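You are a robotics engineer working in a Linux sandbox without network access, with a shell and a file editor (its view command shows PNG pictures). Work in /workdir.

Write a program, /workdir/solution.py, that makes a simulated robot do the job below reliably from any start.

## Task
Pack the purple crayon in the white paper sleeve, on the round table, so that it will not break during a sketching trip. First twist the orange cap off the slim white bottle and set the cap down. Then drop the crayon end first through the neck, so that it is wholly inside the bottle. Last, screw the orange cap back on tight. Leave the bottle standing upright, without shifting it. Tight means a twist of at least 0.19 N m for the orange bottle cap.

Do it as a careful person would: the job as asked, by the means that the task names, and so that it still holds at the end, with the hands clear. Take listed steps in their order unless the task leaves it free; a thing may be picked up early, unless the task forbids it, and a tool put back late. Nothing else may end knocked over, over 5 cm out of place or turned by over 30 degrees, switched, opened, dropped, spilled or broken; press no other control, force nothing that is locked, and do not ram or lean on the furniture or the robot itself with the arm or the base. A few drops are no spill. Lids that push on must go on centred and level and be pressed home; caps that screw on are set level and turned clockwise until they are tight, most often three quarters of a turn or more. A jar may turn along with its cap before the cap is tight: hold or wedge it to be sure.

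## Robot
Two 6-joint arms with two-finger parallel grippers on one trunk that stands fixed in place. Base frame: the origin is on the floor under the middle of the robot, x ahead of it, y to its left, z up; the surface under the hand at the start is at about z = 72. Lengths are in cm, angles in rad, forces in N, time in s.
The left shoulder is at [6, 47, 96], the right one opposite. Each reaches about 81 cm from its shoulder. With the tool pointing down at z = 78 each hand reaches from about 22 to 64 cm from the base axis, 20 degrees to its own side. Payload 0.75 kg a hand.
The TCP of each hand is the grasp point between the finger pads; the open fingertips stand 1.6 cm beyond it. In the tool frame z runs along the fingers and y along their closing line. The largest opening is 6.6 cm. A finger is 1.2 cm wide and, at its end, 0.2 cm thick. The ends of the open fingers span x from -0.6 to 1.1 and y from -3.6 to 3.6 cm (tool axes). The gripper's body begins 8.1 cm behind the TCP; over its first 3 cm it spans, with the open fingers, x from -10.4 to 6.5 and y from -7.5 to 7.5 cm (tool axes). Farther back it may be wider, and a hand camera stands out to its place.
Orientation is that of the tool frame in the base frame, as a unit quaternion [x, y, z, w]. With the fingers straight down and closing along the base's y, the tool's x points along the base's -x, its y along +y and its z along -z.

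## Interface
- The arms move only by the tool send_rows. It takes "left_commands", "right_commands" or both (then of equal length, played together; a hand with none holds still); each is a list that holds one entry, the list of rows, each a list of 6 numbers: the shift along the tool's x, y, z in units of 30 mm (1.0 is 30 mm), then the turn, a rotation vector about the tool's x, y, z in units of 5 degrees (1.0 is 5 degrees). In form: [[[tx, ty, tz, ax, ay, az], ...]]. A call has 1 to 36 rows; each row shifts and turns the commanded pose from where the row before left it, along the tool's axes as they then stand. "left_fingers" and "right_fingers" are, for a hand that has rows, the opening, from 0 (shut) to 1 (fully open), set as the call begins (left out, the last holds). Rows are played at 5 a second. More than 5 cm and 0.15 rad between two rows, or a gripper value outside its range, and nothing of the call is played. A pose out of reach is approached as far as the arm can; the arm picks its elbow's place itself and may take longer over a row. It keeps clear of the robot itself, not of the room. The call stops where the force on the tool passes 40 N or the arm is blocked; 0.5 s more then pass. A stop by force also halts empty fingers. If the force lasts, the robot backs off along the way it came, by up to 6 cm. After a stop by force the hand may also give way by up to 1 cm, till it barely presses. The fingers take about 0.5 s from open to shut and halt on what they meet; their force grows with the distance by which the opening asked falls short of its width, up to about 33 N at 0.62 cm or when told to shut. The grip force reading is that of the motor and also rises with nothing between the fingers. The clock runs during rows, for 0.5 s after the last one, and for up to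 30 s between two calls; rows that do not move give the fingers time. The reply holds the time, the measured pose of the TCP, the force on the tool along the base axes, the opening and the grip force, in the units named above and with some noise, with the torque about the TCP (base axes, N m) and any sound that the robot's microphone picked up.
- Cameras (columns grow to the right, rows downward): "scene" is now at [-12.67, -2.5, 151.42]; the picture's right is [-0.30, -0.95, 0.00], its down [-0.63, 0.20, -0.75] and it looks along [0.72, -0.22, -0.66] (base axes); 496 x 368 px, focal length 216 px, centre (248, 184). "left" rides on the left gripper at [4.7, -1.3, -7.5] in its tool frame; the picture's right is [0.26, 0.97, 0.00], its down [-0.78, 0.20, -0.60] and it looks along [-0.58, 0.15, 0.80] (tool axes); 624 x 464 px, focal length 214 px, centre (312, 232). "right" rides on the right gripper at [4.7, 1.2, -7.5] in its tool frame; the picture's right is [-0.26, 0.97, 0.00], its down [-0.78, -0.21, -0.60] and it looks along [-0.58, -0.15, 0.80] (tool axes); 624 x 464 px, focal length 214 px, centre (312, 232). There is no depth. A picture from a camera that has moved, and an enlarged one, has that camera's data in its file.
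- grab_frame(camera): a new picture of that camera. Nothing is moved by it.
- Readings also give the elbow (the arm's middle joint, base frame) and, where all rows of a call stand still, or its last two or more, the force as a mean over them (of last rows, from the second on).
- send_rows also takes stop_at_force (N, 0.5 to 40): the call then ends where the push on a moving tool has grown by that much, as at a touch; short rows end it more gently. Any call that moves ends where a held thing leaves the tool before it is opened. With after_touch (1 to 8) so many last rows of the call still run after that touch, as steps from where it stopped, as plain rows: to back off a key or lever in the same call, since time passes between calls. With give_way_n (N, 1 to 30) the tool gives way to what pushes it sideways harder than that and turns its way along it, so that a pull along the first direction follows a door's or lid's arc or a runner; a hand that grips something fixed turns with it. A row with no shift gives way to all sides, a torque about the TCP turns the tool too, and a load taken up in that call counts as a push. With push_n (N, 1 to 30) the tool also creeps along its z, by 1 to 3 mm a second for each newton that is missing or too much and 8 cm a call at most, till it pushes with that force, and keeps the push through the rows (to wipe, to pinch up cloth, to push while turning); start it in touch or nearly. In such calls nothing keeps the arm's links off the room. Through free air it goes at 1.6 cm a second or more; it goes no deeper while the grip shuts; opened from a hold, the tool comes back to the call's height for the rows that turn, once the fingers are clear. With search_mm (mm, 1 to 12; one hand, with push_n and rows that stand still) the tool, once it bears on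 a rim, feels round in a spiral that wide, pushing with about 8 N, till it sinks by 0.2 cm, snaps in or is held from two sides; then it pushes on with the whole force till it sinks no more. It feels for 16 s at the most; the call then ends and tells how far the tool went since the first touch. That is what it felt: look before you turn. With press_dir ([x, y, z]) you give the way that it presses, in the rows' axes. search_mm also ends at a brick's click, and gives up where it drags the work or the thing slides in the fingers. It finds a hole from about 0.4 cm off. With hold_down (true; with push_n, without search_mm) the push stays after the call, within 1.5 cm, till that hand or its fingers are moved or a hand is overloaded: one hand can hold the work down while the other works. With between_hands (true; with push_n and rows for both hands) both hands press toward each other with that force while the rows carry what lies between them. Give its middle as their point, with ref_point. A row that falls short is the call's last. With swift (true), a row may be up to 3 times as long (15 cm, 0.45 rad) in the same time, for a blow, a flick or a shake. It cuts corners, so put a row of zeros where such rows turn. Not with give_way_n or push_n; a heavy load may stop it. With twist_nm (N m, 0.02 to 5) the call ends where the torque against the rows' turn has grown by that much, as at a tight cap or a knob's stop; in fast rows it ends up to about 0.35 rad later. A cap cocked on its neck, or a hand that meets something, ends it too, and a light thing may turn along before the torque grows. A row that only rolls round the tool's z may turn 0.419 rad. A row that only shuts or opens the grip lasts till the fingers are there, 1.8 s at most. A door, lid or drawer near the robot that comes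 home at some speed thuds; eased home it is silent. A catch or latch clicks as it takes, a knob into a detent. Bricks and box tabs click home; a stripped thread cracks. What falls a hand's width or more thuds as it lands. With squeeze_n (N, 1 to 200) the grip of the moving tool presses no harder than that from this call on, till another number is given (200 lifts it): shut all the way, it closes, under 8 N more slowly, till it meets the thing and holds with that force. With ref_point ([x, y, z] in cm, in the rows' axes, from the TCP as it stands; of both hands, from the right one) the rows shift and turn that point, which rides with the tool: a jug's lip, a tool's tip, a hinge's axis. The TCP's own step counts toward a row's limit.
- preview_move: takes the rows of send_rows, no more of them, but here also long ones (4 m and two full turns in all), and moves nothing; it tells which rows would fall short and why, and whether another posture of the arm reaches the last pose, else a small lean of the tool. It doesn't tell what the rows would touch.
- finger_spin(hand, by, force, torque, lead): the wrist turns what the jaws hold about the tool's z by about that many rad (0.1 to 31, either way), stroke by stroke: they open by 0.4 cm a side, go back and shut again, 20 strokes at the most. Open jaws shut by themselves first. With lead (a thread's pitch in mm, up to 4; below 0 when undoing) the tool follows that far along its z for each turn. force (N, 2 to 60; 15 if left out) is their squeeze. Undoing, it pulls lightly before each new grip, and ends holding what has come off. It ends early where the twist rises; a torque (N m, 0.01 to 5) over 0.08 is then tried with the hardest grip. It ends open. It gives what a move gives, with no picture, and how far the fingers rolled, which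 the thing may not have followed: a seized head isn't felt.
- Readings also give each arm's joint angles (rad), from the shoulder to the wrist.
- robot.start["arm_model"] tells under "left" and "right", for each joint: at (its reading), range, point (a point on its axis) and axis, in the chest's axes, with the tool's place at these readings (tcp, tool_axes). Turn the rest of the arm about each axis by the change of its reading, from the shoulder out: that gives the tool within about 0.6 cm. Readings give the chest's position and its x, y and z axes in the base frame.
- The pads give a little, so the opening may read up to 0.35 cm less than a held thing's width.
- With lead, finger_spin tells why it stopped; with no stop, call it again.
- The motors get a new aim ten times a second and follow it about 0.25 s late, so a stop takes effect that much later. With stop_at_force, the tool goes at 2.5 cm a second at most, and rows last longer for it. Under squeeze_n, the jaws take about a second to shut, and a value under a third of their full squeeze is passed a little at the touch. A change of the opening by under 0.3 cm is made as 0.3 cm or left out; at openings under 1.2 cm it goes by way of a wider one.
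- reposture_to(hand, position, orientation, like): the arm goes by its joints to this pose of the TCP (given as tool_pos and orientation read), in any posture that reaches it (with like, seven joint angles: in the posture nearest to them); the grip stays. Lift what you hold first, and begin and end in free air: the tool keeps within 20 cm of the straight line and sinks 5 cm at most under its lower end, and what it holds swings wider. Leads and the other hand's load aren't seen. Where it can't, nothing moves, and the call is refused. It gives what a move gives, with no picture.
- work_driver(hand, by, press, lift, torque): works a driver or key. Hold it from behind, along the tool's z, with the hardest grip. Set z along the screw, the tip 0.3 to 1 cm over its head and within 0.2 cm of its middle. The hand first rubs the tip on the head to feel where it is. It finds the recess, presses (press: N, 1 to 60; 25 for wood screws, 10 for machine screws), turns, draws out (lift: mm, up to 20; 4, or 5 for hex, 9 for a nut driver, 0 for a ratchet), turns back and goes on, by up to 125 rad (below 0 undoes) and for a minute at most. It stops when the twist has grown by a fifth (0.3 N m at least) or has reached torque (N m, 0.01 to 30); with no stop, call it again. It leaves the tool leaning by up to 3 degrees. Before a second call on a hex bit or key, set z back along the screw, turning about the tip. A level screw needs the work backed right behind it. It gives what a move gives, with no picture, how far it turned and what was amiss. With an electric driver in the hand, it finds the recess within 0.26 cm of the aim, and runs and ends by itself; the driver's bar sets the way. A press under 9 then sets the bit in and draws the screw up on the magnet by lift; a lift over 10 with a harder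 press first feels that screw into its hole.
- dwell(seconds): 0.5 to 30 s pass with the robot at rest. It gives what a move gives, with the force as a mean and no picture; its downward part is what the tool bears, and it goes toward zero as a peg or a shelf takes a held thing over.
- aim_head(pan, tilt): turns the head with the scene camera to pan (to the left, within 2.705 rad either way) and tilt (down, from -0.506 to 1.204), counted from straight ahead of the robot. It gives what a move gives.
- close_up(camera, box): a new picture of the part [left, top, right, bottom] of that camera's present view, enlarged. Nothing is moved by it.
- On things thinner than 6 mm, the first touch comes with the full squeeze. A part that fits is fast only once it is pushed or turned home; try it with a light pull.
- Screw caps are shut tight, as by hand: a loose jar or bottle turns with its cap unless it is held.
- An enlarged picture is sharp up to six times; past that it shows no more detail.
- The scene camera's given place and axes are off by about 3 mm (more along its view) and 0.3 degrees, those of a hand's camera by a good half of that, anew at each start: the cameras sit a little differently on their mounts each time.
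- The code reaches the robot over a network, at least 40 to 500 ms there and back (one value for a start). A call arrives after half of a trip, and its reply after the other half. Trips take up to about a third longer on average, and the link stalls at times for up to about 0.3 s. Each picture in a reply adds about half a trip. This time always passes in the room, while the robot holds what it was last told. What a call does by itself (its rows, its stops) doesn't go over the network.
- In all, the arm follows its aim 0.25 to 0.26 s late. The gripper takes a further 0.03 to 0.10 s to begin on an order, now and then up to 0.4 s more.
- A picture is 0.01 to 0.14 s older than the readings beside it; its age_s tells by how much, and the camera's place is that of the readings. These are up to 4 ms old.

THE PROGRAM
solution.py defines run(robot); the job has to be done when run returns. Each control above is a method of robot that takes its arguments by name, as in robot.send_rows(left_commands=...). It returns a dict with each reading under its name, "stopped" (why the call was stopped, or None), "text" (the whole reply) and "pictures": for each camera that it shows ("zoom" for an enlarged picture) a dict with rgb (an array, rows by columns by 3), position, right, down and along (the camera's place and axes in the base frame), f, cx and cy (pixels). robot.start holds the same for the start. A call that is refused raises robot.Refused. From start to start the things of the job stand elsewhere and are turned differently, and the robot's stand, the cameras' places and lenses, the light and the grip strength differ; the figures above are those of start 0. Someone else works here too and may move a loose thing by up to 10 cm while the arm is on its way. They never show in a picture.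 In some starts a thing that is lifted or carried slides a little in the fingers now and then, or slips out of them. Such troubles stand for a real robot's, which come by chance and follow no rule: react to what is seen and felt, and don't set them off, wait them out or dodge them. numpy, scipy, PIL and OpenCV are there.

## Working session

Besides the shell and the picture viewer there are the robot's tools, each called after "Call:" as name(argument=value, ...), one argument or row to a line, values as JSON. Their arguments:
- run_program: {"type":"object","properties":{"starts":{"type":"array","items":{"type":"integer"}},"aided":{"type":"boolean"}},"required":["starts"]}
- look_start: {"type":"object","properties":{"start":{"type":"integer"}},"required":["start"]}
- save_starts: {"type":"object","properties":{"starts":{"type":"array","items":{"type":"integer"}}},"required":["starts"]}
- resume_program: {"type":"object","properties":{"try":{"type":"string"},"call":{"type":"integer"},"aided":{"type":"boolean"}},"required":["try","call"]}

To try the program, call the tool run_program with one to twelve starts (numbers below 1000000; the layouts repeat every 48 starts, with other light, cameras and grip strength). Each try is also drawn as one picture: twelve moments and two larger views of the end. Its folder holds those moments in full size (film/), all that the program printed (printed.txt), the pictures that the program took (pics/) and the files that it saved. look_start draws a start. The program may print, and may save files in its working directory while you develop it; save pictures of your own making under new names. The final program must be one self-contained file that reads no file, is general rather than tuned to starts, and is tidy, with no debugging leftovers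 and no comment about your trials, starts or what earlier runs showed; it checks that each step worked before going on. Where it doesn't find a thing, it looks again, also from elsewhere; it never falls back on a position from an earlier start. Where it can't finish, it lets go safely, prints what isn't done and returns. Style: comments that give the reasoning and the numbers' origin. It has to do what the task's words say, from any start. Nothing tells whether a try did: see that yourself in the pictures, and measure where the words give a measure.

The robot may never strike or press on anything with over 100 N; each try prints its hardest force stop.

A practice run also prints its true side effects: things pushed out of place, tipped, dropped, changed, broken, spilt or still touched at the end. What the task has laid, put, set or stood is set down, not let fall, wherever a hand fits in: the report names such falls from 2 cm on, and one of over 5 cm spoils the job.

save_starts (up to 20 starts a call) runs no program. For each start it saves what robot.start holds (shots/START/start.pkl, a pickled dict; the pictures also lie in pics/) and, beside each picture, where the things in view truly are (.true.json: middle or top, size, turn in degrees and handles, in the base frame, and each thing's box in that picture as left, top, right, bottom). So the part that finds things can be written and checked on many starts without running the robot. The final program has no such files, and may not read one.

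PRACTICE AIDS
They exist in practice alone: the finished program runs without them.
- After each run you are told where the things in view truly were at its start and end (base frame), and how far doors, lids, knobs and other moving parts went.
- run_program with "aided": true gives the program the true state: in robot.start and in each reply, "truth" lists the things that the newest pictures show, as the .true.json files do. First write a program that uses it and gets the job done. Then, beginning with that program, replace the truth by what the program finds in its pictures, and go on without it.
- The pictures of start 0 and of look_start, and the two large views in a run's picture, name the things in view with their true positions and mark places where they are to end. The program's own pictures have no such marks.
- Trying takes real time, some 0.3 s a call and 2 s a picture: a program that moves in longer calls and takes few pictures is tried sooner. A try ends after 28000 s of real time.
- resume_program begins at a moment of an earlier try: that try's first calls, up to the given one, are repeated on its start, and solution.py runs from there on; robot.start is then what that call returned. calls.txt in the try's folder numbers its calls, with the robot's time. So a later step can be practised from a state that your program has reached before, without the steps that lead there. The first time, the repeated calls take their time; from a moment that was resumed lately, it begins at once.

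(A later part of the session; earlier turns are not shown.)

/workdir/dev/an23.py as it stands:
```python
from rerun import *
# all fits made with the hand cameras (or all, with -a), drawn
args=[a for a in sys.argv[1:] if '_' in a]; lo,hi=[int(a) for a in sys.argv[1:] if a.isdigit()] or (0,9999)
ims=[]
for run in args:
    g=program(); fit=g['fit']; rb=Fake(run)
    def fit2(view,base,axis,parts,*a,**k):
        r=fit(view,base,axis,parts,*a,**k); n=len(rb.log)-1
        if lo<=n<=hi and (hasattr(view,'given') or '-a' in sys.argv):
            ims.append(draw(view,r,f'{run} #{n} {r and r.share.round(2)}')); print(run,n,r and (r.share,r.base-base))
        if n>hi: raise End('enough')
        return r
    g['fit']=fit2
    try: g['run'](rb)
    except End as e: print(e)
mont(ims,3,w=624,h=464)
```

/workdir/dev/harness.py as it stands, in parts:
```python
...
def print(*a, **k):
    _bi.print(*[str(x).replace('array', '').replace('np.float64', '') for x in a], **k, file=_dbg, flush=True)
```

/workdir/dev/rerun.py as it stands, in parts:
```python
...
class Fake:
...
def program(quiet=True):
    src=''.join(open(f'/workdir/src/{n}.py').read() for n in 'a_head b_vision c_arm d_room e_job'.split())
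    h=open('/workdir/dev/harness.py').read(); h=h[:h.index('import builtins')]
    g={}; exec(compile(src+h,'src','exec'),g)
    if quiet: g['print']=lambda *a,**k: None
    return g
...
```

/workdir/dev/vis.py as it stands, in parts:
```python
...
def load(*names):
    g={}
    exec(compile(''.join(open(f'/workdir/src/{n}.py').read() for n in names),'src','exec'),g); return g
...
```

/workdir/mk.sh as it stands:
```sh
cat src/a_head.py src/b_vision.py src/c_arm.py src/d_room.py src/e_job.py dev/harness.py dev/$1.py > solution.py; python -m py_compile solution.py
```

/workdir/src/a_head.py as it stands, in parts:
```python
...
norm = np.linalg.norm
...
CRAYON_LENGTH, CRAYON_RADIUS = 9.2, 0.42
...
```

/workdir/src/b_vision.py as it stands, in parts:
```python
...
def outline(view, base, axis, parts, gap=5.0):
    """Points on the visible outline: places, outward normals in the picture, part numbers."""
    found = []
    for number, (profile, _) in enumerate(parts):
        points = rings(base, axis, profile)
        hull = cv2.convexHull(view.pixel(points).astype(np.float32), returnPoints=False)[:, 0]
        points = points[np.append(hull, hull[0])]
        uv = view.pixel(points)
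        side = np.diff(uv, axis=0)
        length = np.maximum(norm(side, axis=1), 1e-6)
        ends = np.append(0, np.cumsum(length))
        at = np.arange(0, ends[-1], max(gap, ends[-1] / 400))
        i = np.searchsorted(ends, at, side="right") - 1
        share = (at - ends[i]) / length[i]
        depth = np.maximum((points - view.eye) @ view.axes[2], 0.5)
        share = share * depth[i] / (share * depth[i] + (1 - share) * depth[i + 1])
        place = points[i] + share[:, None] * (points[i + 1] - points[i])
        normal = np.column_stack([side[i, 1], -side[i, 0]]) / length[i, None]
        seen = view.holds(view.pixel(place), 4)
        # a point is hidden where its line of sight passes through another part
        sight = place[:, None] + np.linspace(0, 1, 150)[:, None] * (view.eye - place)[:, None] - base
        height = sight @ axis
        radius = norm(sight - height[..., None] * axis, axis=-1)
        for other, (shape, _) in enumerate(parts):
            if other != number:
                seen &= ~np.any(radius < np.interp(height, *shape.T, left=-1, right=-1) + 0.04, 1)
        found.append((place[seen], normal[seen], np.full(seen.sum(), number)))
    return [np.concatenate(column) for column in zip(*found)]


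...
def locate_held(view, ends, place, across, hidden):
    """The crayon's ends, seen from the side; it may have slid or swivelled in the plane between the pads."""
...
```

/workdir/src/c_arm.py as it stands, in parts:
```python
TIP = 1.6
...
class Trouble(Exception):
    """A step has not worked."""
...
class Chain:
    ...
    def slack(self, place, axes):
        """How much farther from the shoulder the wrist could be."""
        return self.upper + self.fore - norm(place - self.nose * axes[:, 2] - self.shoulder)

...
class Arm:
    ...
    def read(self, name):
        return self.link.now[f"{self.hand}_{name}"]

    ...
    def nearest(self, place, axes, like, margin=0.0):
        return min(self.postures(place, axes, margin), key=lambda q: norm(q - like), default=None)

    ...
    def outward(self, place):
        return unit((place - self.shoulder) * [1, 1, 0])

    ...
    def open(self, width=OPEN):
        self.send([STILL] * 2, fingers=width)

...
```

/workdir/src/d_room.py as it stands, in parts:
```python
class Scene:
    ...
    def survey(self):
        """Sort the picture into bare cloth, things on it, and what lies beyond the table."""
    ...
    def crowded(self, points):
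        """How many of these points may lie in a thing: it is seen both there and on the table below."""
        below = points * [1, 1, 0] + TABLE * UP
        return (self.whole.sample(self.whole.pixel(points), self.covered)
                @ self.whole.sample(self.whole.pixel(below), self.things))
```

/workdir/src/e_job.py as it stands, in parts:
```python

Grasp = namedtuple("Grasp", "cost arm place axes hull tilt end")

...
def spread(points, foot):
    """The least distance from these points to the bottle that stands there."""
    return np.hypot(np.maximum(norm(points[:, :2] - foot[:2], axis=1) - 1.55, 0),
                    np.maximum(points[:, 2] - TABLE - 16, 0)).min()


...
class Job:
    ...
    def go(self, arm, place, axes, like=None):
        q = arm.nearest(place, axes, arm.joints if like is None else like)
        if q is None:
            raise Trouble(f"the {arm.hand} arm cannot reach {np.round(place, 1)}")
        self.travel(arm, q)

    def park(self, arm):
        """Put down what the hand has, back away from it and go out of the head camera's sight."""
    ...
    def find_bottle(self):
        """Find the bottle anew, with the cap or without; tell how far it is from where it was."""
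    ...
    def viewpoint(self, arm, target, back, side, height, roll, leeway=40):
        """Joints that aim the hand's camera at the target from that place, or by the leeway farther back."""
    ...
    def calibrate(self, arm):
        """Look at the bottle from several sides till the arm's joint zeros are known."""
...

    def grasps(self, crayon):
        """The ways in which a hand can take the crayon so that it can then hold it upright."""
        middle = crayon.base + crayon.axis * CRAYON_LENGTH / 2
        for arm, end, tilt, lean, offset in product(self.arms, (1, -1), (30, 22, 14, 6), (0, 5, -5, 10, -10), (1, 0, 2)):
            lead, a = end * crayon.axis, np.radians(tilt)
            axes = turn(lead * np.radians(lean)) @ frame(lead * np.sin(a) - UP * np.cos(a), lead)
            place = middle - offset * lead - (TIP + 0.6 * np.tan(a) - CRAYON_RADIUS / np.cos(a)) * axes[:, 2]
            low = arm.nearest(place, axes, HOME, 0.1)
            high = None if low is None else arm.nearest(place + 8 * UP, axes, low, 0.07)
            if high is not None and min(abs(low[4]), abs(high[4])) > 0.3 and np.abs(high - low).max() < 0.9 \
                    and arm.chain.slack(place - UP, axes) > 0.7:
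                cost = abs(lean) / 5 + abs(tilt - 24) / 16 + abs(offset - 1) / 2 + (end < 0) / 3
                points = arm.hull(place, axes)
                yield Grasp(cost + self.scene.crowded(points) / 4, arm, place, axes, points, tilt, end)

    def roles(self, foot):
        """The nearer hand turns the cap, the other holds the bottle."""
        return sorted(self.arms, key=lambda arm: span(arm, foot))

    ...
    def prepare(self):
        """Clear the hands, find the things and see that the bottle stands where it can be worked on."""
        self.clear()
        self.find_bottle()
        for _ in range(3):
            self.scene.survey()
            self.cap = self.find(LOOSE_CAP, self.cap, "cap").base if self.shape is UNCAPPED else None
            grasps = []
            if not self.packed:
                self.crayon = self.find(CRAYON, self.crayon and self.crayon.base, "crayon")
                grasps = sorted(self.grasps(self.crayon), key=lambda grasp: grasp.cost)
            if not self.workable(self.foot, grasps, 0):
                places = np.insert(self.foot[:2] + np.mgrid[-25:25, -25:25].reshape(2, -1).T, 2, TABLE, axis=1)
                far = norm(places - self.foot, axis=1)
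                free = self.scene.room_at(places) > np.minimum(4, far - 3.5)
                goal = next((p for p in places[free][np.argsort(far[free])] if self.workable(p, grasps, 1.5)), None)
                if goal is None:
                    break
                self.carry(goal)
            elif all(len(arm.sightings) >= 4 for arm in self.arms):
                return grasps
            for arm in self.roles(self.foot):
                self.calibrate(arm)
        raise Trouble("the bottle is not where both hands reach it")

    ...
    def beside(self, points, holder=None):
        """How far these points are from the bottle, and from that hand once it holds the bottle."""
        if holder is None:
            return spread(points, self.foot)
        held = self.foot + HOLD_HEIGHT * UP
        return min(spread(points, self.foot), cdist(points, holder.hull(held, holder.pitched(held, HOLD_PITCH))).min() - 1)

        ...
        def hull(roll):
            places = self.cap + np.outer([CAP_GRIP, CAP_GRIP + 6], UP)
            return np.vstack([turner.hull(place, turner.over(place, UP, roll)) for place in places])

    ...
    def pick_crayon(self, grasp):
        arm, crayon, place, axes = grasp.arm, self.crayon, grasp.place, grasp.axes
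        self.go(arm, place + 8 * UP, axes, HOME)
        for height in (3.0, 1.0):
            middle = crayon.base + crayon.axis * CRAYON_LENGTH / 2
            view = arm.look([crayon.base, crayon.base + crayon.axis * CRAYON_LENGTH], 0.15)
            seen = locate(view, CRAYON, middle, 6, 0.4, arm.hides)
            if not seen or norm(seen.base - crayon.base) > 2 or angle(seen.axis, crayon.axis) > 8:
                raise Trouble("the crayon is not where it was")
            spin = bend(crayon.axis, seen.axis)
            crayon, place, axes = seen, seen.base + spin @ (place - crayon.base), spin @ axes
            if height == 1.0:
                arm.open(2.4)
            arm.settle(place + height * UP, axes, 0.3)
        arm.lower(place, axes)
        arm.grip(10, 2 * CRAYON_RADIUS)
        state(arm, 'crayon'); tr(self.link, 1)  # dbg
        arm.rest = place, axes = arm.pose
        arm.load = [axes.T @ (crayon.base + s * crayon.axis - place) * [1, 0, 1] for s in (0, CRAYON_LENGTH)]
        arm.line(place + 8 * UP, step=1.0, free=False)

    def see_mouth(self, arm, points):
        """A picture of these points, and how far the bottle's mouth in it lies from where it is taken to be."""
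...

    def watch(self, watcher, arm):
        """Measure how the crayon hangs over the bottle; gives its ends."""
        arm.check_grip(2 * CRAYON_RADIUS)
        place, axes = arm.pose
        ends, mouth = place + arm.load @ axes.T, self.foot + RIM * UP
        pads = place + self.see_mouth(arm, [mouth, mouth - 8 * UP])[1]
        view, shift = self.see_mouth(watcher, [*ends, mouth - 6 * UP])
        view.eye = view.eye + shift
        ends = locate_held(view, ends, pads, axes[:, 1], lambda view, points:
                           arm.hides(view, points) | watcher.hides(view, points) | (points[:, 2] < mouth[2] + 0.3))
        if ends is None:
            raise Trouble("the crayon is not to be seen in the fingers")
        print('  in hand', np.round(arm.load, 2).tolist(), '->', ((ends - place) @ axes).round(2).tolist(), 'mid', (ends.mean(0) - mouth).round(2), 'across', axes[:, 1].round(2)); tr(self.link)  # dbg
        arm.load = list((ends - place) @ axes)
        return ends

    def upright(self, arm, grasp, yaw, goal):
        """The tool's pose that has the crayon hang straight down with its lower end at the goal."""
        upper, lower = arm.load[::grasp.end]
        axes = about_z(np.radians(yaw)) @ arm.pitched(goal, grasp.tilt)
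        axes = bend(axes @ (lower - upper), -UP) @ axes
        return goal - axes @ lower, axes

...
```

Call:
run_program(
  starts=[16,14,4,8,10,13,17,19,20,23,24,25],
  aided=true,
)

```text
start 16: the program ran to its end; ended at 368 s after 271 calls; force stops 0; side effects: none; picture: runs/027_start16/film.png
truly, at the start (base frame, cm): empty varnish bottle middle [47.0, -26.9, 79.5], turned 22.0 degrees; crayon middle [40.4, 5.2, 72.4], turned -135.0 degrees; orange bottle cap middle [47.0, -26.9, 86.6], turned 22.0 degrees; tube cap middle [54.7, -49.0, 73.1], turned 130.0 degrees; paint tube middle [51.1, -52.1, 72.7], turned 130.0 degrees; white bottle cap middle [26.4, -43.6, 73.1], turned -135.0 degrees; water tub middle [36.2, -62.5, 78.2], turned -153.0 degrees; tube cap middle [56.2, -50.8, 73.1], turned 130.0 degrees; paint tube middle [52.6, -53.8, 72.7], turned 130.0 degrees; paint tube middle [61.7, -42.4, 72.7], turned 131.0 degrees; tube cap middle [57.8, -52.5, 73.1], turned 130.0 degrees; paint tube middle [54.2, -55.6, 72.7], turned 130.0 degrees; narrow white paintbrush middle [58.6, 7.6, 79.2], turned -157.0 degrees; paint tube middle [63.1, -44.3, 72.7], turned 131.0 degrees; tube cap middle [65.3, -39.3, 73.1], turned 131.0 degrees; tube cap middle [59.2, -54.5, 73.1], turned 130.0 degrees
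truly, at the end (base frame, cm): empty varnish bottle middle [47.1, -26.8, 79.5], turned 22.0 degrees; crayon middle [35.3, 1.9, 72.4], turned -137.0 degrees; white bottle cap middle [26.4, -43.6, 73.1], turned -135.0 degrees; orange bottle cap middle [45.4, -31.3, 73.2], turned 138.0 degrees; water tub middle [36.2, -62.5, 78.2], turned -153.0 degrees; paint tube middle [51.1, -52.1, 72.7], turned 130.0 degrees; tube cap middle [54.7, -49.0, 73.1], turned 130.0 degrees
truly, parts that move: charcoal box tray slides from 0 (shut) to 82 (open) mm: 0 at the start, 0 to 0 on the way, 0 at the end

start 14: the program ran to its end; ended at 405 s after 302 calls; force stops 0; side effects: none; picture: runs/027_start14/film.png
truly, at the start (base frame, cm): empty varnish bottle middle [46.6, -23.1, 79.5], turned -177.0 degrees; crayon middle [42.9, -9.3, 72.4], turned -17.0 degrees; orange bottle cap middle [46.6, -23.1, 86.6], turned -177.0 degrees; white bottle cap middle [30.0, -40.0, 73.1], turned -135.0 degrees; water tub middle [39.7, -59.0, 78.2], turned -153.0 degrees; paint tube middle [54.6, -48.5, 72.7], turned 130.0 degrees; tube cap middle [58.2, -45.5, 73.1], turned 130.0 degrees; paint tube middle [56.2, -50.3, 72.7], turned 130.0 degrees; paint tube middle [57.8, -52.0, 72.7], turned 130.0 degrees
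truly, at the end (base frame, cm): empty varnish bottle middle [47.0, -23.1, 79.5], turned -174.0 degrees; crayon middle [44.9, 0.3, 72.4], turned -18.0 degrees; white bottle cap middle [30.0, -40.0, 73.1], turned -135.0 degrees; orange bottle cap middle [42.7, -31.7, 73.2], turned -46.0 degrees; water tub middle [39.7, -59.0, 78.2], turned -153.0 degrees
truly, parts that move: charcoal box tray slides from 0 (shut) to 82 (open) mm: 0 at the start, 0 to 0 on the way, 0 at the end

start 4: the program ran to its end; ended at 432 s after 258 calls; force stops 0; side effects: none; picture: runs/027_start4/film.png
truly, at the start (base frame, cm): empty varnish bottle middle [38.8, -19.6, 79.5], turned 82.0 degrees; crayon middle [40.7, 4.8, 72.4], turned -97.0 degrees; orange bottle cap middle [38.8, -19.6, 86.6], turned 82.0 degrees; narrow white paintbrush middle [62.2, 4.0, 79.2], turned -157.0 degrees; wide orange flat paintbrush middle [65.4, 11.1, 83.9], turned -107.0 degrees; black round paintbrush middle [67.0, 1.4, 84.4], turned -153.0 degrees; capped round paintbrush middle [68.4, 2.9, 85.7], turned -147.0 degrees; wide white paintbrush middle [65.2, 4.1, 79.3], turned -138.0 degrees; fine round paintbrush middle [67.3, 2.5, 83.2], turned -130.0 degrees; dark flat paintbrush middle [66.9, 9.7, 83.5], turned -115.0 degrees; brown round paintbrush middle [67.7, 2.9, 82.8], turned -130.0 degrees; small dark flat paintbrush middle [66.5, 8.9, 81.7], turned -114.0 degrees
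truly, at the end (base frame, cm): empty varnish bottle middle [38.9, -19.8, 79.5], turned 83.0 degrees; crayon middle [43.5, 3.0, 72.4], turned -97.0 degrees; white bottle cap middle [30.0, -47.1, 73.1], turned -135.0 degrees; orange bottle cap middle [45.0, -33.2, 73.2], turned -179.0 degrees; water tub middle [39.8, -66.0, 78.2], turned -153.0 degrees

start 8: the program ran to its end; ended at 409 s after 293 calls; force stops 0; side effects: none; picture: runs/027_start8/film.png
truly, at the start (base frame, cm): empty varnish bottle middle [53.5, -15.4, 79.5], turned 75.0 degrees; crayon middle [45.2, 15.4, 72.4], turned -115.0 degrees; orange bottle cap middle [53.5, -15.4, 86.6], turned 75.0 degrees; white bottle cap middle [30.0, -40.0, 73.1], turned -135.0 degrees; narrow white paintbrush middle [62.2, 11.1, 79.2], turned -157.0 degrees
truly, at the end (base frame, cm): empty varnish bottle middle [53.7, -15.3, 79.5], turned 78.0 degrees; crayon middle [46.7, 14.2, 72.4], turned -116.0 degrees; white bottle cap middle [30.0, -40.0, 73.1], turned -135.0 degrees; water tub middle [39.8, -59.0, 78.2], turned -153.0 degrees; orange bottle cap middle [55.1, -27.0, 73.2], turned -178.0 degrees; paint tube middle [54.6, -48.5, 72.7], turned 130.0 degrees
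truly, parts that move: charcoal box tray slides from 0 (shut) to 82 (open) mm: 0 at the start, 0 to 0 on the way, 0 at the end

start 10: the program ran to its end; ended at 383 s after 240 calls; force stops 0; side effects: none; picture: runs/027_start10/film.png
truly, at the start (base frame, cm): empty varnish bottle middle [36.7, -15.6, 79.5], turned 69.0 degrees; crayon middle [49.6, 2.8, 72.4], turned -30.0 degrees; orange bottle cap middle [36.7, -15.6, 86.6], turned 69.0 degrees; white bottle cap middle [30.0, -47.1, 73.1], turned -135.0 degrees; narrow white paintbrush middle [62.2, 4.0, 79.2], turned -157.0 degrees; wide orange flat paintbrush middle [65.4, 11.1, 83.9], turned -107.0 degrees; black round paintbrush middle [67.0, 1.4, 84.4], turned -153.0 degrees; capped round paintbrush middle [68.4, 2.9, 85.7], turned -147.0 degrees; wide white paintbrush middle [65.2, 4.1, 79.3], turned -138.0 degrees; dark flat paintbrush middle [66.9, 9.7, 83.5], turned -115.0 degrees; fine round paintbrush middle [67.3, 2.5, 83.2], turned -130.0 degrees; small dark flat paintbrush middle [66.5, 8.9, 81.7], turned -114.0 degrees; brown round paintbrush middle [67.7, 2.9, 82.8], turned -130.0 degrees; medium flat paintbrush middle [67.2, 7.9, 82.1], turned -99.0 degrees
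truly, at the end (base frame, cm): empty varnish bottle middle [36.7, -15.9, 79.5], turned 68.0 degrees; crayon middle [54.8, 9.6, 72.4], turned -25.0 degrees; white bottle cap middle [30.0, -47.1, 73.1], turned -135.0 degrees; orange bottle cap middle [44.7, -28.9, 73.2], turned 167.0 degrees; water tub middle [39.7, -66.0, 78.2], turned -153.0 degrees

start 13: the program ran to its end; ended at 303 s after 190 calls; force stops 0; side effects: none; picture: runs/027_start13/film.png
truly, at the start (base frame, cm): empty varnish bottle middle [41.5, -10.8, 79.5], turned -142.0 degrees; crayon middle [48.8, 3.0, 72.4], turned -17.0 degrees; orange bottle cap middle [41.5, -10.8, 86.6], turned -142.0 degrees
truly, at the end (base frame, cm): empty varnish bottle middle [41.5, -11.0, 79.5], turned -142.0 degrees; crayon middle [56.4, -0.7, 72.4], turned -16.0 degrees; white bottle cap middle [33.5, -43.6, 73.1], turned -135.0 degrees; water tub middle [43.3, -62.5, 78.2], turned -153.0 degrees; orange bottle cap middle [49.2, -24.3, 73.2], turned -41.0 degrees

start 17: the program ran to its end; ended at 427 s after 294 calls; force stops 0; side effects: none; picture: runs/027_start17/film.png
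truly, at the start (base frame, cm): empty varnish bottle middle [44.5, -10.5, 79.5], turned -29.0 degrees; crayon middle [32.9, -6.2, 72.4], turned -58.0 degrees; orange bottle cap middle [44.5, -10.5, 86.6], turned -29.0 degrees; narrow white paintbrush middle [58.6, 7.6, 79.2], turned -157.0 degrees; wide orange flat paintbrush middle [61.9, 14.6, 83.9], turned -107.0 degrees; white bottle cap middle [26.4, -43.6, 73.1], turned -135.0 degrees; black round paintbrush middle [63.5, 4.9, 84.4], turned -153.0 degrees; capped round paintbrush middle [64.9, 6.4, 85.7], turned -147.0 degrees; dark flat paintbrush middle [63.4, 13.2, 83.5], turned -115.0 degrees; wide white paintbrush middle [61.6, 7.6, 79.3], turned -138.0 degrees; fine round paintbrush middle [63.8, 6.0, 83.2], turned -130.0 degrees; small dark flat paintbrush middle [62.9, 12.4, 81.7], turned -114.0 degrees; medium flat paintbrush middle [63.7, 11.4, 82.1], turned -99.0 degrees; brown round paintbrush middle [64.2, 6.4, 82.8], turned -130.0 degrees; orange round paintbrush middle [65.0, 8.5, 84.0], turned -142.0 degrees; red brush pot middle [59.7, 9.0, 77.0], turned -135.0 degrees
truly, at the end (base frame, cm): empty varnish bottle middle [44.6, -10.6, 79.5], turned -29.0 degrees; crayon middle [33.6, -5.4, 72.4], turned -58.0 degrees; white bottle cap middle [26.4, -43.6, 73.1], turned -135.0 degrees; water tub middle [36.2, -62.5, 78.2], turned -153.0 degrees; orange bottle cap middle [52.1, -24.4, 73.2], turned 82.0 degrees; paint tube middle [51.1, -52.1, 72.7], turned 130.0 degrees
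truly, parts that move: charcoal box tray slides from 0 (shut) to 82 (open) mm: 0 at the start, 0 to 0 on the way, 0 at the end

start 19: the program ran to its end; ended at 348 s after 240 calls; force stops 0; side effects: none; picture: runs/027_start19/film.png
truly, at the start (base frame, cm): empty varnish bottle middle [36.3, -16.0, 79.5], turned 129.0 degrees; crayon middle [45.2, 4.0, 72.4], turned -52.0 degrees; orange bottle cap middle [36.3, -16.0, 86.6], turned 129.0 degrees; white bottle cap middle [33.5, -43.6, 73.1], turned -135.0 degrees; narrow white paintbrush middle [65.7, 7.6, 79.2], turned -157.0 degrees
truly, at the end (base frame, cm): empty varnish bottle middle [36.3, -16.2, 79.5], turned 129.0 degrees; crayon middle [52.8, 0.6, 72.4], turned -53.0 degrees; white bottle cap middle [33.5, -43.6, 73.1], turned -135.0 degrees; orange bottle cap middle [44.0, -29.0, 73.2], turned -133.0 degrees; water tub middle [43.3, -62.5, 78.2], turned -153.0 degrees

start 20: the program ran to its end; ended at 515 s after 372 calls; force stops 0; side effects: none; picture: runs/027_start20/film.png
truly, at the start (base frame, cm): empty varnish bottle middle [55.9, -9.8, 79.5], turned 86.0 degrees; crayon middle [36.1, -5.4, 72.4], turned -148.0 degrees; orange bottle cap middle [55.9, -9.8, 86.6], turned 86.0 degrees; white bottle cap middle [33.5, -43.6, 73.1], turned -135.0 degrees
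truly, at the end (base frame, cm): empty varnish bottle middle [56.1, -9.8, 79.5], turned 81.0 degrees; crayon middle [37.1, -3.2, 72.4], turned -149.0 degrees; white bottle cap middle [33.5, -43.6, 73.1], turned -135.0 degrees; water tub middle [43.3, -62.5, 78.2], turned -153.0 degrees
truly, parts that move: charcoal box tray slides from 0 (shut) to 82 (open) mm: 0 at the start, 0 to 0 on the way, 0 at the end

start 23: the program ran to its end; ended at 377 s after 278 calls; force stops 0; side effects: none; picture: runs/027_start23/film.png
truly, at the start (base frame, cm): empty varnish bottle middle [56.6, -12.5, 79.5], turned 24.0 degrees; crayon middle [38.1, 7.1, 72.4], turned -179.0 degrees; orange bottle cap middle [56.6, -12.5, 86.6], turned 24.0 degrees; white bottle cap middle [30.0, -40.0, 73.1], turned -135.0 degrees
truly, at the end (base frame, cm): empty varnish bottle middle [56.9, -12.4, 79.5], turned 23.0 degrees; crayon middle [40.6, -1.7, 72.4], turned -177.0 degrees; white bottle cap middle [30.0, -40.0, 73.1], turned -135.0 degrees; orange bottle cap middle [37.9, -25.9, 73.2], turned 146.0 degrees; water tub middle [39.7, -59.0, 78.2], turned -153.0 degrees; paint tube middle [54.6, -48.5, 72.7], turned 130.0 degrees
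truly, parts that move: charcoal box tray slides from 0 (shut) to 82 (open) mm: 0 at the start, 0 to 0 on the way, 0 at the end

start 24: the program ran to its end; ended at 444 s after 280 calls; force stops 0; side effects: none; picture: runs/027_start24/film.png
truly, at the start (base frame, cm): empty varnish bottle middle [43.7, -20.8, 79.5], turned 170.0 degrees; crayon middle [42.6, 10.4, 72.4], turned 154.0 degrees; orange bottle cap middle [43.7, -20.8, 86.6], turned 170.0 degrees; narrow white paintbrush middle [62.2, 11.1, 79.2], turned -157.0 degrees; black round paintbrush middle [67.0, 8.5, 84.4], turned -153.0 degrees; capped round paintbrush middle [68.4, 10.0, 85.7], turned -147.0 degrees; wide orange flat paintbrush middle [65.4, 18.1, 83.9], turned -107.0 degrees; white bottle cap middle [30.0, -40.0, 73.1], turned -135.0 degrees; wide white paintbrush middle [65.2, 11.2, 79.3], turned -138.0 degrees
truly, at the end (base frame, cm): empty varnish bottle middle [43.8, -20.7, 79.5], turned 177.0 degrees; crayon middle [51.3, 13.1, 72.4], turned 153.0 degrees; white bottle cap middle [30.0, -40.0, 73.1], turned -135.0 degrees; water tub middle [39.7, -59.0, 78.2], turned -153.0 degrees; orange bottle cap middle [47.0, -30.2, 73.2], turned -79.0 degrees
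truly, parts that move: charcoal box tray slides from 0 (shut) to 82 (open) mm: 0 at the start, 0 to 0 on the way, 0 at the end

start 25: the program ran to its end; ended at 465 s after 318 calls; force stops 0; side effects: none; picture: runs/027_start25/film.png
truly, at the start (base frame, cm): empty varnish bottle middle [40.7, -22.3, 79.5], turned 52.0 degrees; crayon middle [44.1, -4.0, 72.4], turned 51.0 degrees; orange bottle cap middle [40.7, -22.3, 86.6], turned 52.0 degrees; wide orange flat paintbrush middle [61.9, 14.6, 83.9], turned -107.0 degrees
truly, at the end (base frame, cm): empty varnish bottle middle [40.9, -22.2, 79.5], turned 51.0 degrees; crayon middle [45.5, -3.1, 72.4], turned 50.0 degrees; white bottle cap middle [26.4, -43.6, 73.1], turned -135.0 degrees; orange bottle cap middle [45.4, -32.1, 73.2], turned 153.0 degrees; water tub middle [36.2, -62.5, 78.2], turned -153.0 degrees; paint tube middle [51.1, -52.1, 72.7], turned 130.0 degrees; tube cap middle [54.7, -49.0, 73.1], turned 130.0 degrees; paint tube middle [52.6, -53.8, 72.7], turned 130.0 degrees
truly, parts that move: charcoal box tray slides from 0 (shut) to 82 (open) mm: 0 at the start, 0 to 0 on the way, 0 at the end
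```

```bash
cd /workdir && for r in runs/027*; do echo "== $r"; grep -E "^[a-z_]+: |CRASH|heard|watch" $r/dbg.txt | cut -c1-90 | head -5; done; cd dev; n=$(python - <<'E'
import pickle
log=pickle.load(open('/workdir/runs/027_start13/log.pkl','rb'))
print([(i,l[2]['camera']) for i,l in enumerate(log) if l[0]=='close_up' and l[2]['camera']!='scene'][14:20])
E
); echo $n; python an23.py 027_start13 027_start19 027_start10 98 112 | tail -12
```

```text
== runs/027_start10
  watch left None
pack: the bottle is not where it was
pack: the crayon is not where it was
  watch left None
pack: the bottle is not where it was
== runs/027_start13
  watch left None
pack: the bottle is not where it was
  watch left None
pack: the bottle is not where it was
pack: the crayon is not where it was
== runs/027_start14
  watch right None
pack: the bottle is not where it was
  watch right None
pack: the bottle is not where it was
pack: the crayon is not where it was
== runs/027_start16
pack: the crayon is not where it was
  watch left None
pack: the bottle is not where it was
  watch left None
pack: the bottle is not where it was
== runs/027_start17
  watch right None
pack: the bottle is not where it was
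  watch right None
pack: the bottle is not where it was
  watch right None
== runs/027_start19
  watch left None
pack: the bottle is not where it was
  watch left None
pack: the bottle is not where it was
  watch left None
== runs/027_start20
  watch right None
pack: the bottle is not where it was
  watch right None
pack: the bottle is not where it was
  watch right None
== runs/027_start23
pack: the crayon is not where it was
  watch left None
pack: the bottle is not where it was
  watch left None
pack: the bottle is not where it was
== runs/027_start24
  watch left None
pack: the bottle is not where it was
pack: the crayon is not where it was
  watch left None
pack: the bottle is not where it was
== runs/027_start25
  watch right None
pack: the bottle is not where it was
  watch right None
pack: the bottle is not where it was
CRASH Traceback (most recent call last):
== runs/027_start4
  watch left None
pack: the bottle is not where it was
  watch left None
pack: the bottle is not where it was
  watch left None
== runs/027_start8
  watch left None
pack: the bottle is not where it was
  watch left None
pack: the bottle is not where it was
  watch left None
[(90, 'left'), (92, 'left'), (108, 'left'), (127, 'left'), (129, 'left'), (145, 'left')]
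027_start13 108 None
enough
027_start19 107 None
enough
027_start10 106 None
enough
```

View /workdir/m.png

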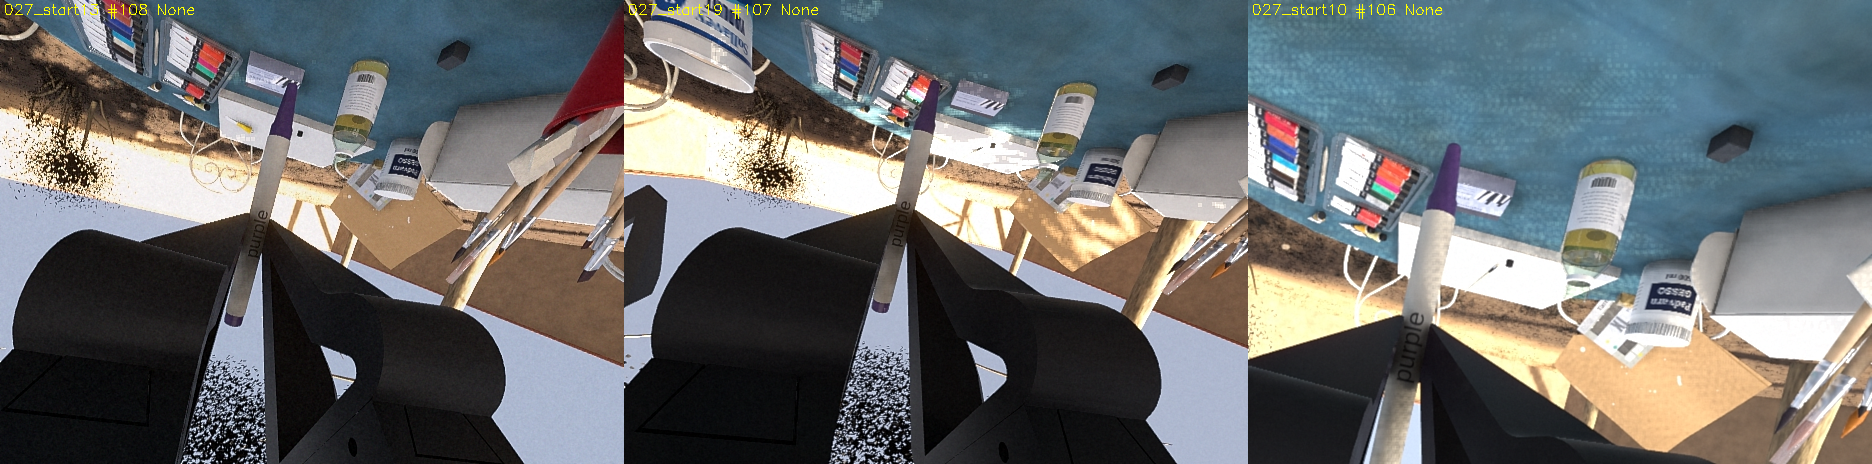

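```bash
cd /workdir && grep -A22 CRASH runs/027_start25/dbg.txt | head -40; grep -c CRASH runs/027*/dbg.txt | tr '\n' ' '; echo; for r in runs/027*; do echo "$r $(grep -E '^[a-z_]+: ' $r/dbg.txt | sed 's/pack: the //; s/ is not where it was//' | tr '\n' ';')"; done; sed -n '/    def pack/,/    def look_in/p' src/e_job.py
```

```text
CRASH Traceback (most recent call last):
  File "solution.py", line 1352, in attempt
    step()
    ~~~~^^
  File "solution.py", line 1309, in pack
    self.watch(watcher, arm)
    ~~~~~~~~~~^^^^^^^^^^^^^^
  File "solution.py", line 1265, in watch
    pads = place + self.see_mouth(arm, [mouth, mouth - 8 * UP])[1]
                   ~~~~~~~~~~~~~~^^^^^^^^^^^^^^^^^^^^^^^^^^^^^^
  File "solution.py", line 1253, in see_mouth
    bottle = fit(view, self.foot, UP, UNCAPPED, 0.8, (0.4, 0.4, 0.015), arm.hides)
  File "solution.py", line 188, in fit
    place, normal, part = outline(view, base, axis, parts)
                          ~~~~~~~^^^^^^^^^^^^^^^^^^^^^^^^^
  File "solution.py", line 141, in outline
    share = (at - ends[i]) / length[i]
                             ~~~~~~^^^
IndexError: index 76 is out of bounds for axis 0 with size 76

pack: index 76 is out of bounds for axis 0 with size 76
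  travel left [-0.48 -0.52  2.13  0.06  1.52  0.05] stops 2 6.8
  travel right [ 0.92  0.78  1.32  2.89 -0.85  0.14] stops 3 1.9
runs/027_start10/dbg.txt:0 runs/027_start13/dbg.txt:0 runs/027_start14/dbg.txt:0 runs/027_start16/dbg.txt:0 runs/027_start17/dbg.txt:0 runs/027_start19/dbg.txt:0 runs/027_start20/dbg.txt:0 runs/027_start23/dbg.txt:0 runs/027_start24/dbg.txt:0 runs/027_start25/dbg.txt:1 runs/027_start4/dbg.txt:0 runs/027_start8/dbg.txt:0 
runs/027_start10 bottle;crayon;bottle;bottle;bottle;
runs/027_start13 bottle;bottle;crayon;bottle is not where both hands reach it;bottle is not where both hands reach it;
runs/027_start14 bottle;bottle;crayon;bottle;bottle;
runs/027_start16 crayon;bottle;bottle;bottle;bottle;
runs/027_start17 bottle;bottle;bottle;bottle;bottle;
runs/027_start19 bottle;bottle;bottle;bottle;crayon;
runs/027_start20 bottle;bottle;bottle;bottle;bottle;
runs/027_start23 crayon;bottle;bottle;bottle;bottle;
runs/027_start24 bottle;crayon;bottle;bottle;bottle;
runs/027_start25 bottle;bottle;pack: index 76 is out of bounds for axis 0 with size 76;bottle;bottle;
runs/027_start4 bottle;bottle;bottle;bottle;bottle;
runs/027_start8 bottle;bottle;bottle;bottle;bottle;
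    def pack(self):
        self.clear()
        self.find_bottle()
        if not self.scene.find(CRAYON, self.crayon.base) and self.look_in():
            self.packed = True   # it slipped from the fingers, but into the neck
            return
        grasps = [grasp for grasp in self.prepare() if spread(grasp.hull, self.foot) > 2.2]
        grasp = min(grasps, key=lambda grasp: grasp.cost - 0.5 * min(spread(grasp.hull, self.foot), 5))
        arm = grasp.arm
        print('grasp', arm.hand, grasp.cost, grasp.tilt, grasp.end, spread(grasp.hull, self.foot))  # dbg
        self.pick_crayon(grasp)
        mouth, watcher = self.foot + RIM * UP, self.other(arm)

        def steers(yaw):
            poses = [self.upright(arm, grasp, yaw, mouth + height * UP) for height in (4, -3)]
            joints = [arm.nearest(*pose, 0 * HOME, 0.1) for pose in poses]
            return min(-1 if q is None else min(abs(q[4]), 0.35, q[2] - 0.3) for q in joints)

        yaw = max((0, 15, -15, 25, -25), key=steers)
        self.go(arm, *self.upright(arm, grasp, yaw, mouth + 4 * UP), 0 * HOME)
        places = (self.viewpoint(watcher, mouth + 3 * UP, back, 0, height, 0)
                  for back, height in ((20, 14), (16, 18), (12, 22), (8, 26)))
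        q = next((q for q in places if q is not None), None)
        if q is None:
            raise Trouble(f"the {watcher.hand} camera has no place to look from")
        self.travel(watcher, q)
        self.watch(watcher, arm)
        for _ in range(6):
            arm.settle(*self.upright(arm, grasp, yaw, mouth + 1.2 * UP))
            upper, lower = self.watch(watcher, arm)[::grasp.end]
            if norm((lower - mouth)[:2]) > 0.25:
                continue
            self.touched = True
            arm.line(*self.upright(arm, grasp, yaw, mouth - UP), 0.5, free=False)
            upper, lower = self.watch(watcher, arm)[::grasp.end]
            if lower[2] < mouth[2] - 0.5 and norm((lower - mouth)[:2]) < 0.9:
                break
            arm.line(arm.pose[0] + 2.5 * UP, step=0.7, free=False)
        else:
            raise Trouble("the crayon does not go into the neck")
        depth = np.clip((arm.pose[0] - lower)[2] - TIP - 1.2, 1, 3)
        arm.line(*self.upright(arm, grasp, yaw, mouth - depth * UP), 0.7, free=False)
        state(arm, 'inserted'); tr(self.link, 1)  # dbg
        arm.rest = None
        arm.open(3)
        self.packed = True
        self.clear()
        self.find_bottle()
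        if not self.look_in() and self.scene.find(CRAYON):
            self.packed = False
            raise Trouble("the crayon has fallen beside the bottle")

    def look_in(self):
```

```bash
cd /workdir/dev && cat > an26.py <<'E'
from rerun import *
import glob,json,re
from itertools import product
g=program(); rb=Fake('027_start13'); link=g['Link'](rb); arms=[g['Arm'](link,h) for h in ('left','right')]
UP,HOME,frame,turn,about_z=[g[k] for k in 'UP HOME frame turn about_z'.split()]
print('links',arms[0].chain.upper,arms[0].chain.fore,arms[0].chain.nose, arms[0].chain.limits)
C=[]
for d in sorted(glob.glob('/workdir/shots/*'),key=lambda d:int(d.split('/')[-1])):
    for f in glob.glob(d+'/pics/*.true.json'):
        T=json.load(open(f)); T=T if isinstance(T,list) else T.get('things',T)
        c=[t for t in T if t['name']=='crayon']
        if c: C.append(c[0]['centre'][:2]); break
C=np.array(C); print(len(C)); print(C.tolist())
def ok(mid,yaw,tilts,leans,offs,twists=(0,),lift=8):
    ax=np.array([np.cos(yaw),np.sin(yaw),0])
    for arm,end,tilt,lean,off,tw in product(arms,(1,-1),tilts,leans,offs,twists):
        lead,a=about_z(np.radians(tw))@(end*ax),np.radians(tilt)
        axes=turn(lead*np.radians(lean))@frame(lead*np.sin(a)-UP*np.cos(a),lead)
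        place=mid-off*end*ax-(1.6+0.6*np.tan(a)-0.42/np.cos(a))*axes[:,2]
        if arm.chain.slack(place-UP,axes)<0.7: continue
        low=arm.nearest(place,axes,HOME,0.1); high=None if low is None else arm.nearest(place+lift*UP,axes,low,0.07)
        if high is not None and min(abs(low[4]),abs(high[4]))>0.3 and np.abs(high-low).max()<0.9: return True
    return False
rng=np.random.default_rng(0); S=[]
for _ in range(1500):
    a=rng.uniform(0,6.283); S.append((np.append(C[rng.integers(len(C))]+rng.normal(0,1.5,2)+rng.uniform(5,10)*np.array([np.cos(a),np.sin(a)]),72.42),rng.uniform(0,np.pi)))
bad=[s for s in S if not ok(*s,(30,22,14,6),(0,5,-5,10,-10),(1,2))]; print('now',len(bad)/len(S))
for name,a in [('tilt36',((36,30),(0,10,-10),(2,))),('+off3',((36,30),(0,10,-10),(2,3))),('+lean18',((36,30),(0,10,-10,18,-18),(2,3))),('+twist25',((36,30),(0,10,-10,18,-18),(2,3),(0,25,-25))),('twist45 only',((36,30),(0,),(2,3.5),(0,22,-22,45,-45)))]:
    b=[s for s in bad if not ok(*s,*a)]; print(name,len(b)/len(S))
print(np.array([np.append(s[0][:2],np.degrees(s[1])) for s in b]).round(0)[:20].tolist())
E
python an26.py; for r in ../runs/02[3-7]*; do python - $r <<'E'
import sys,pickle,numpy as np
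log=pickle.load(open(sys.argv[1]+'/log.pkl','rb')); last={}
for i,l in enumerate(log):
    if not l[3].get('pictures'): continue
    for t in l[3].get('truth') or []:
        if t['name'] in ('crayon','orange bottle cap','empty varnish bottle'):
            c=np.array(t['centre']); p=last.get(t['name'])
            if p is not None and t['name']=='crayon' and abs(c[2]-72.4)<.2 and abs(p[2]-72.4)<.2 and np.linalg.norm(c-p)>2.5: print(sys.argv[1][8:],i,t['name'],p[:2],c[:2],np.linalg.norm(c-p).round(1),end=' | ')
            last[t['name']]=c
E
done
```

```text
links 30.583547864824318 30.001399967334855 19.97204796709641 [[-3.05 -1.82  0.03 -3.05 -1.83 -3.05]
 [ 3.05  1.22  3.11  3.05  2.2   3.05]]
34
[[39.4, 1.5], [53.0, -12.5], [36.6, 10.5], [49.1, 6.8], [40.7, 4.8], [49.4, 8.6], [52.0, -0.9], [42.0, -12.4], [45.2, 15.4], [31.5, 7.2], [49.6, 2.8], [41.4, 9.0], [51.1, -4.6], [48.8, 3.0], [42.9, -9.3], [35.6, 19.9], [40.4, 5.2], [32.9, -6.2], [50.2, 5.9], [45.2, 4.0], [36.1, -5.4], [56.6, -4.6], [43.7, -0.8], [38.1, 7.1], [42.6, 10.4], [44.1, -4.0], [36.4, -11.0], [52.5, 5.3], [31.7, -5.0], [28.9, -3.2], [42.9, 10.1], [30.6, 8.4], [37.6, -6.8], [40.5, 9.3]]
now 0.04666666666666667
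tilt36 0.04
+off3 0.032
+lean18 0.025333333333333333
+twist25 0.012
twist45 only 0.016
[[65.0, 0.0, 4.0], [60.0, -9.0, 128.0], [65.0, -8.0, 132.0], [63.0, 5.0, 70.0], [57.0, -4.0, 119.0], [64.0, -5.0, 14.0], [63.0, -3.0, 107.0], [61.0, 10.0, 52.0], [59.0, 3.0, 65.0], [62.0, -3.0, 137.0], [62.0, -2.0, 91.0], [68.0, -1.0, 84.0], [61.0, 6.0, 35.0], [58.0, 2.0, 63.0], [61.0, 4.0, 20.0], [62.0, -5.0, 83.0], [57.0, 5.0, 49.0], [64.0, -3.0, 4.0], [60.0, 3.0, 68.0], [62.0, -0.0, 31.0]]
023_start0 115 crayon [39.4  1.5] [46.9 -6.8] 11.2 | 024_start9 99 crayon [31.5  7.2] [34.8  0. ] 7.9 | 025_start0 110 crayon [39.4  1.5] [33.2 -2.7] 7.5 | 026_start14 117 crayon [42.9 -9.3] [ 39.9 -13.9] 5.5 | 027_start10 127 crayon [50.1  2.6] [53.2  9.8] 7.8 | 027_start13 169 crayon [49.5  2. ] [56.4 -0.7] 7.4 | 027_start14 191 crayon [43.5 -8.6] [44.3  1.5] 10.1 | 027_start16 113 crayon [40.4  5.2] [33.9  3.9] 6.6 | 027_start19 230 crayon [46.9  3.1] [52.8  0.6] 6.4 | 027_start23 112 crayon [38.1  7.1] [39.2  1. ] 6.2 | 027_start24 146 crayon [43.2 10. ] [50.  14.2] 8.0 | 
```

```bash
cd /workdir && python - <<'E'
s=open('src/b_vision.py').read()
s=s.replace("at = np.arange(0, ends[-1], max(gap, ends[-1] / 400))","at = np.linspace(0, ends[-1], min(int(ends[-1] / gap) + 1, 400), endpoint=False)")
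open('src/b_vision.py','w').write(s)
s=open('src/e_job.py').read()
s=s.replace("def watch(self, watcher, arm):","def watch(self, watcher, arm, bias):")
s=s.replace("        pads = place + self.see_mouth(arm, [mouth, mouth - 8 * UP])[1]\n","")
s=s.replace("locate_held(view, ends, pads, axes[:, 1]","locate_held(view, ends, place + bias, axes[:, 1]")
s=s.replace("self.watch(watcher, arm)","self.watch(watcher, arm, bias)")
old=s[s.index("        def steers(yaw):"):s.index("        places = (self.viewpoint(watcher")]
new='''        def beside(yaw):
            return mouth - 2 * UP - 7 * about_z(np.radians(yaw)) @ arm.outward(mouth)

        def steers(yaw):
            poses = [self.upright(arm, grasp, yaw, goal) for goal in (beside(yaw), mouth + 4 * UP, mouth - 3 * UP)]
            joints = [arm.nearest(*pose, 0 * HOME, 0.1) for pose in poses]
            return min(-1 if q is None else min(abs(q[4]), 0.35, q[2] - 0.3) for q in joints)

        yaw = max((0, 15, -15, 25, -25), key=steers)
        self.go(arm, *self.upright(arm, grasp, yaw, beside(yaw)), 0 * HOME)
        bias = self.see_mouth(arm, [mouth, mouth - 8 * UP])[1]
        self.go(arm, *self.upright(arm, grasp, yaw, mouth + 4 * UP))
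'''
s=s.replace(old,new)

old=s[s.index("    def grasps(self, crayon):"):s.index("    def roles(self")]
new='''    def grasps(self, tilts=(30, 22, 14, 6), leans=(0, 5, -5, 10, -10), offsets=(1, 0, 2), skews=(0,)):
        """The ways in which a hand can take the crayon, the best first."""
        found, middle = [], self.crayon.base + self.crayon.axis * CRAYON_LENGTH / 2
        for arm, end, tilt, lean, offset, skew in product(self.arms, (1, -1), tilts, leans, offsets, skews):
            lead, a = about_z(np.radians(skew)) @ (end * self.crayon.axis), np.radians(tilt)
            axes = turn(lead * np.radians(lean)) @ frame(lead * np.sin(a) - UP * np.cos(a), lead)
            place = (middle - offset * end * self.crayon.axis
                     - (TIP + 0.6 * np.tan(a) - CRAYON_RADIUS / np.cos(a)) * axes[:, 2])
            low = arm.nearest(place, axes, HOME, 0.1)
            high = None if low is None else arm.nearest(place + 8 * UP, axes, low, 0.07)
            if high is not None and min(abs(low[4]), abs(high[4])) > 0.3 and np.abs(high - low).max() < 0.9 \\
                    and arm.chain.slack(place - UP, axes) > 0.7:
                points = arm.hull(place, axes)
                cost = abs(lean) / 5 + abs(tilt - 24) / 16 + abs(offset - 1) / 2 + abs(skew) / 15 + (end < 0) / 3
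                found.append(Grasp(cost + self.scene.crowded(points) / 4, arm, place, axes, points, tilt, end, skew))
        return sorted(found, key=lambda grasp: grasp.cost)

    def draw_in(self):
        """Bring a crayon that lies far out nearer, by a grip that is too askew to pack it with."""
        for grasp in self.grasps((36,), (0, 9, -9, 18, -18), (2, 3), (0, 20, -20, 40, -40)):
            way = -7 * grasp.arm.outward(grasp.place)
            if min(spread(grasp.hull, self.foot), spread(grasp.hull + way, self.foot)) > 2.2:
                self.calibrate(grasp.arm)
                self.pick_crayon(grasp)
                grasp.arm.rest = grasp.arm.rest[0] + way, grasp.axes
                return self.park(grasp.arm)
        raise Trouble("the crayon lies out of reach")

'''
s=s.replace(old,new)
s=s.replace('"cost arm place axes hull tilt end"','"cost arm place axes hull tilt end skew"')
s=s.replace('''                grasps = sorted(self.grasps(self.crayon), key=lambda grasp: grasp.cost)
''','''                grasps = self.grasps()
                if not grasps:
                    self.draw_in()
                    continue
''')
s=s.replace('''        self.find_bottle()
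        for _ in range(3):
            self.scene.survey()''','''        self.find_bottle()
        for _ in range(5):
            self.scene.survey()''')
s=s.replace("arm.open(2.4)","arm.open(2.4 + 2 * np.tan(np.radians(abs(grasp.skew))))")
open('src/e_job.py','w').write(s)
E
sh mk.sh full
```

```text
(no output)
```

Call:
run_program(
  starts=[16],
  aided=true,
)

```text
start 16: the program ran to its end; ended at 340 s after 270 calls; force stops 0; side effects: none; picture: runs/028_start16/film.png
truly, at the start (base frame, cm): empty varnish bottle middle [47.0, -26.9, 79.5], turned 22.0 degrees; crayon middle [40.4, 5.2, 72.4], turned -135.0 degrees; orange bottle cap middle [47.0, -26.9, 86.6], turned 22.0 degrees; tube cap middle [54.7, -49.0, 73.1], turned 130.0 degrees; paint tube middle [51.1, -52.1, 72.7], turned 130.0 degrees; white bottle cap middle [26.4, -43.6, 73.1], turned -135.0 degrees; water tub middle [36.2, -62.5, 78.2], turned -153.0 degrees; tube cap middle [56.2, -50.8, 73.1], turned 130.0 degrees; paint tube middle [52.6, -53.8, 72.7], turned 130.0 degrees; paint tube middle [61.7, -42.4, 72.7], turned 131.0 degrees; tube cap middle [57.8, -52.5, 73.1], turned 130.0 degrees; paint tube middle [54.2, -55.6, 72.7], turned 130.0 degrees; narrow white paintbrush middle [58.6, 7.6, 79.2], turned -157.0 degrees; paint tube middle [63.1, -44.3, 72.7], turned 131.0 degrees; tube cap middle [65.3, -39.3, 73.1], turned 131.0 degrees; tube cap middle [59.2, -54.5, 73.1], turned 130.0 degrees
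truly, at the end (base frame, cm): empty varnish bottle middle [47.1, -26.8, 79.5], turned 22.0 degrees; crayon middle [47.1, -27.0, 77.0], turned -78.0 degrees; orange bottle cap middle [47.1, -26.8, 86.6], turned -125.0 degrees; white bottle cap middle [26.4, -43.6, 73.1], turned -135.0 degrees; water tub middle [36.2, -62.5, 78.2], turned -153.0 degrees; paint tube middle [51.1, -52.1, 72.7], turned 130.0 degrees; tube cap middle [54.7, -49.0, 73.1], turned 130.0 degrees
truly, parts that move: charcoal box tray slides from 0 (shut) to 82 (open) mm: 0 at the start, 0 to 0 on the way, 0 at the end
```

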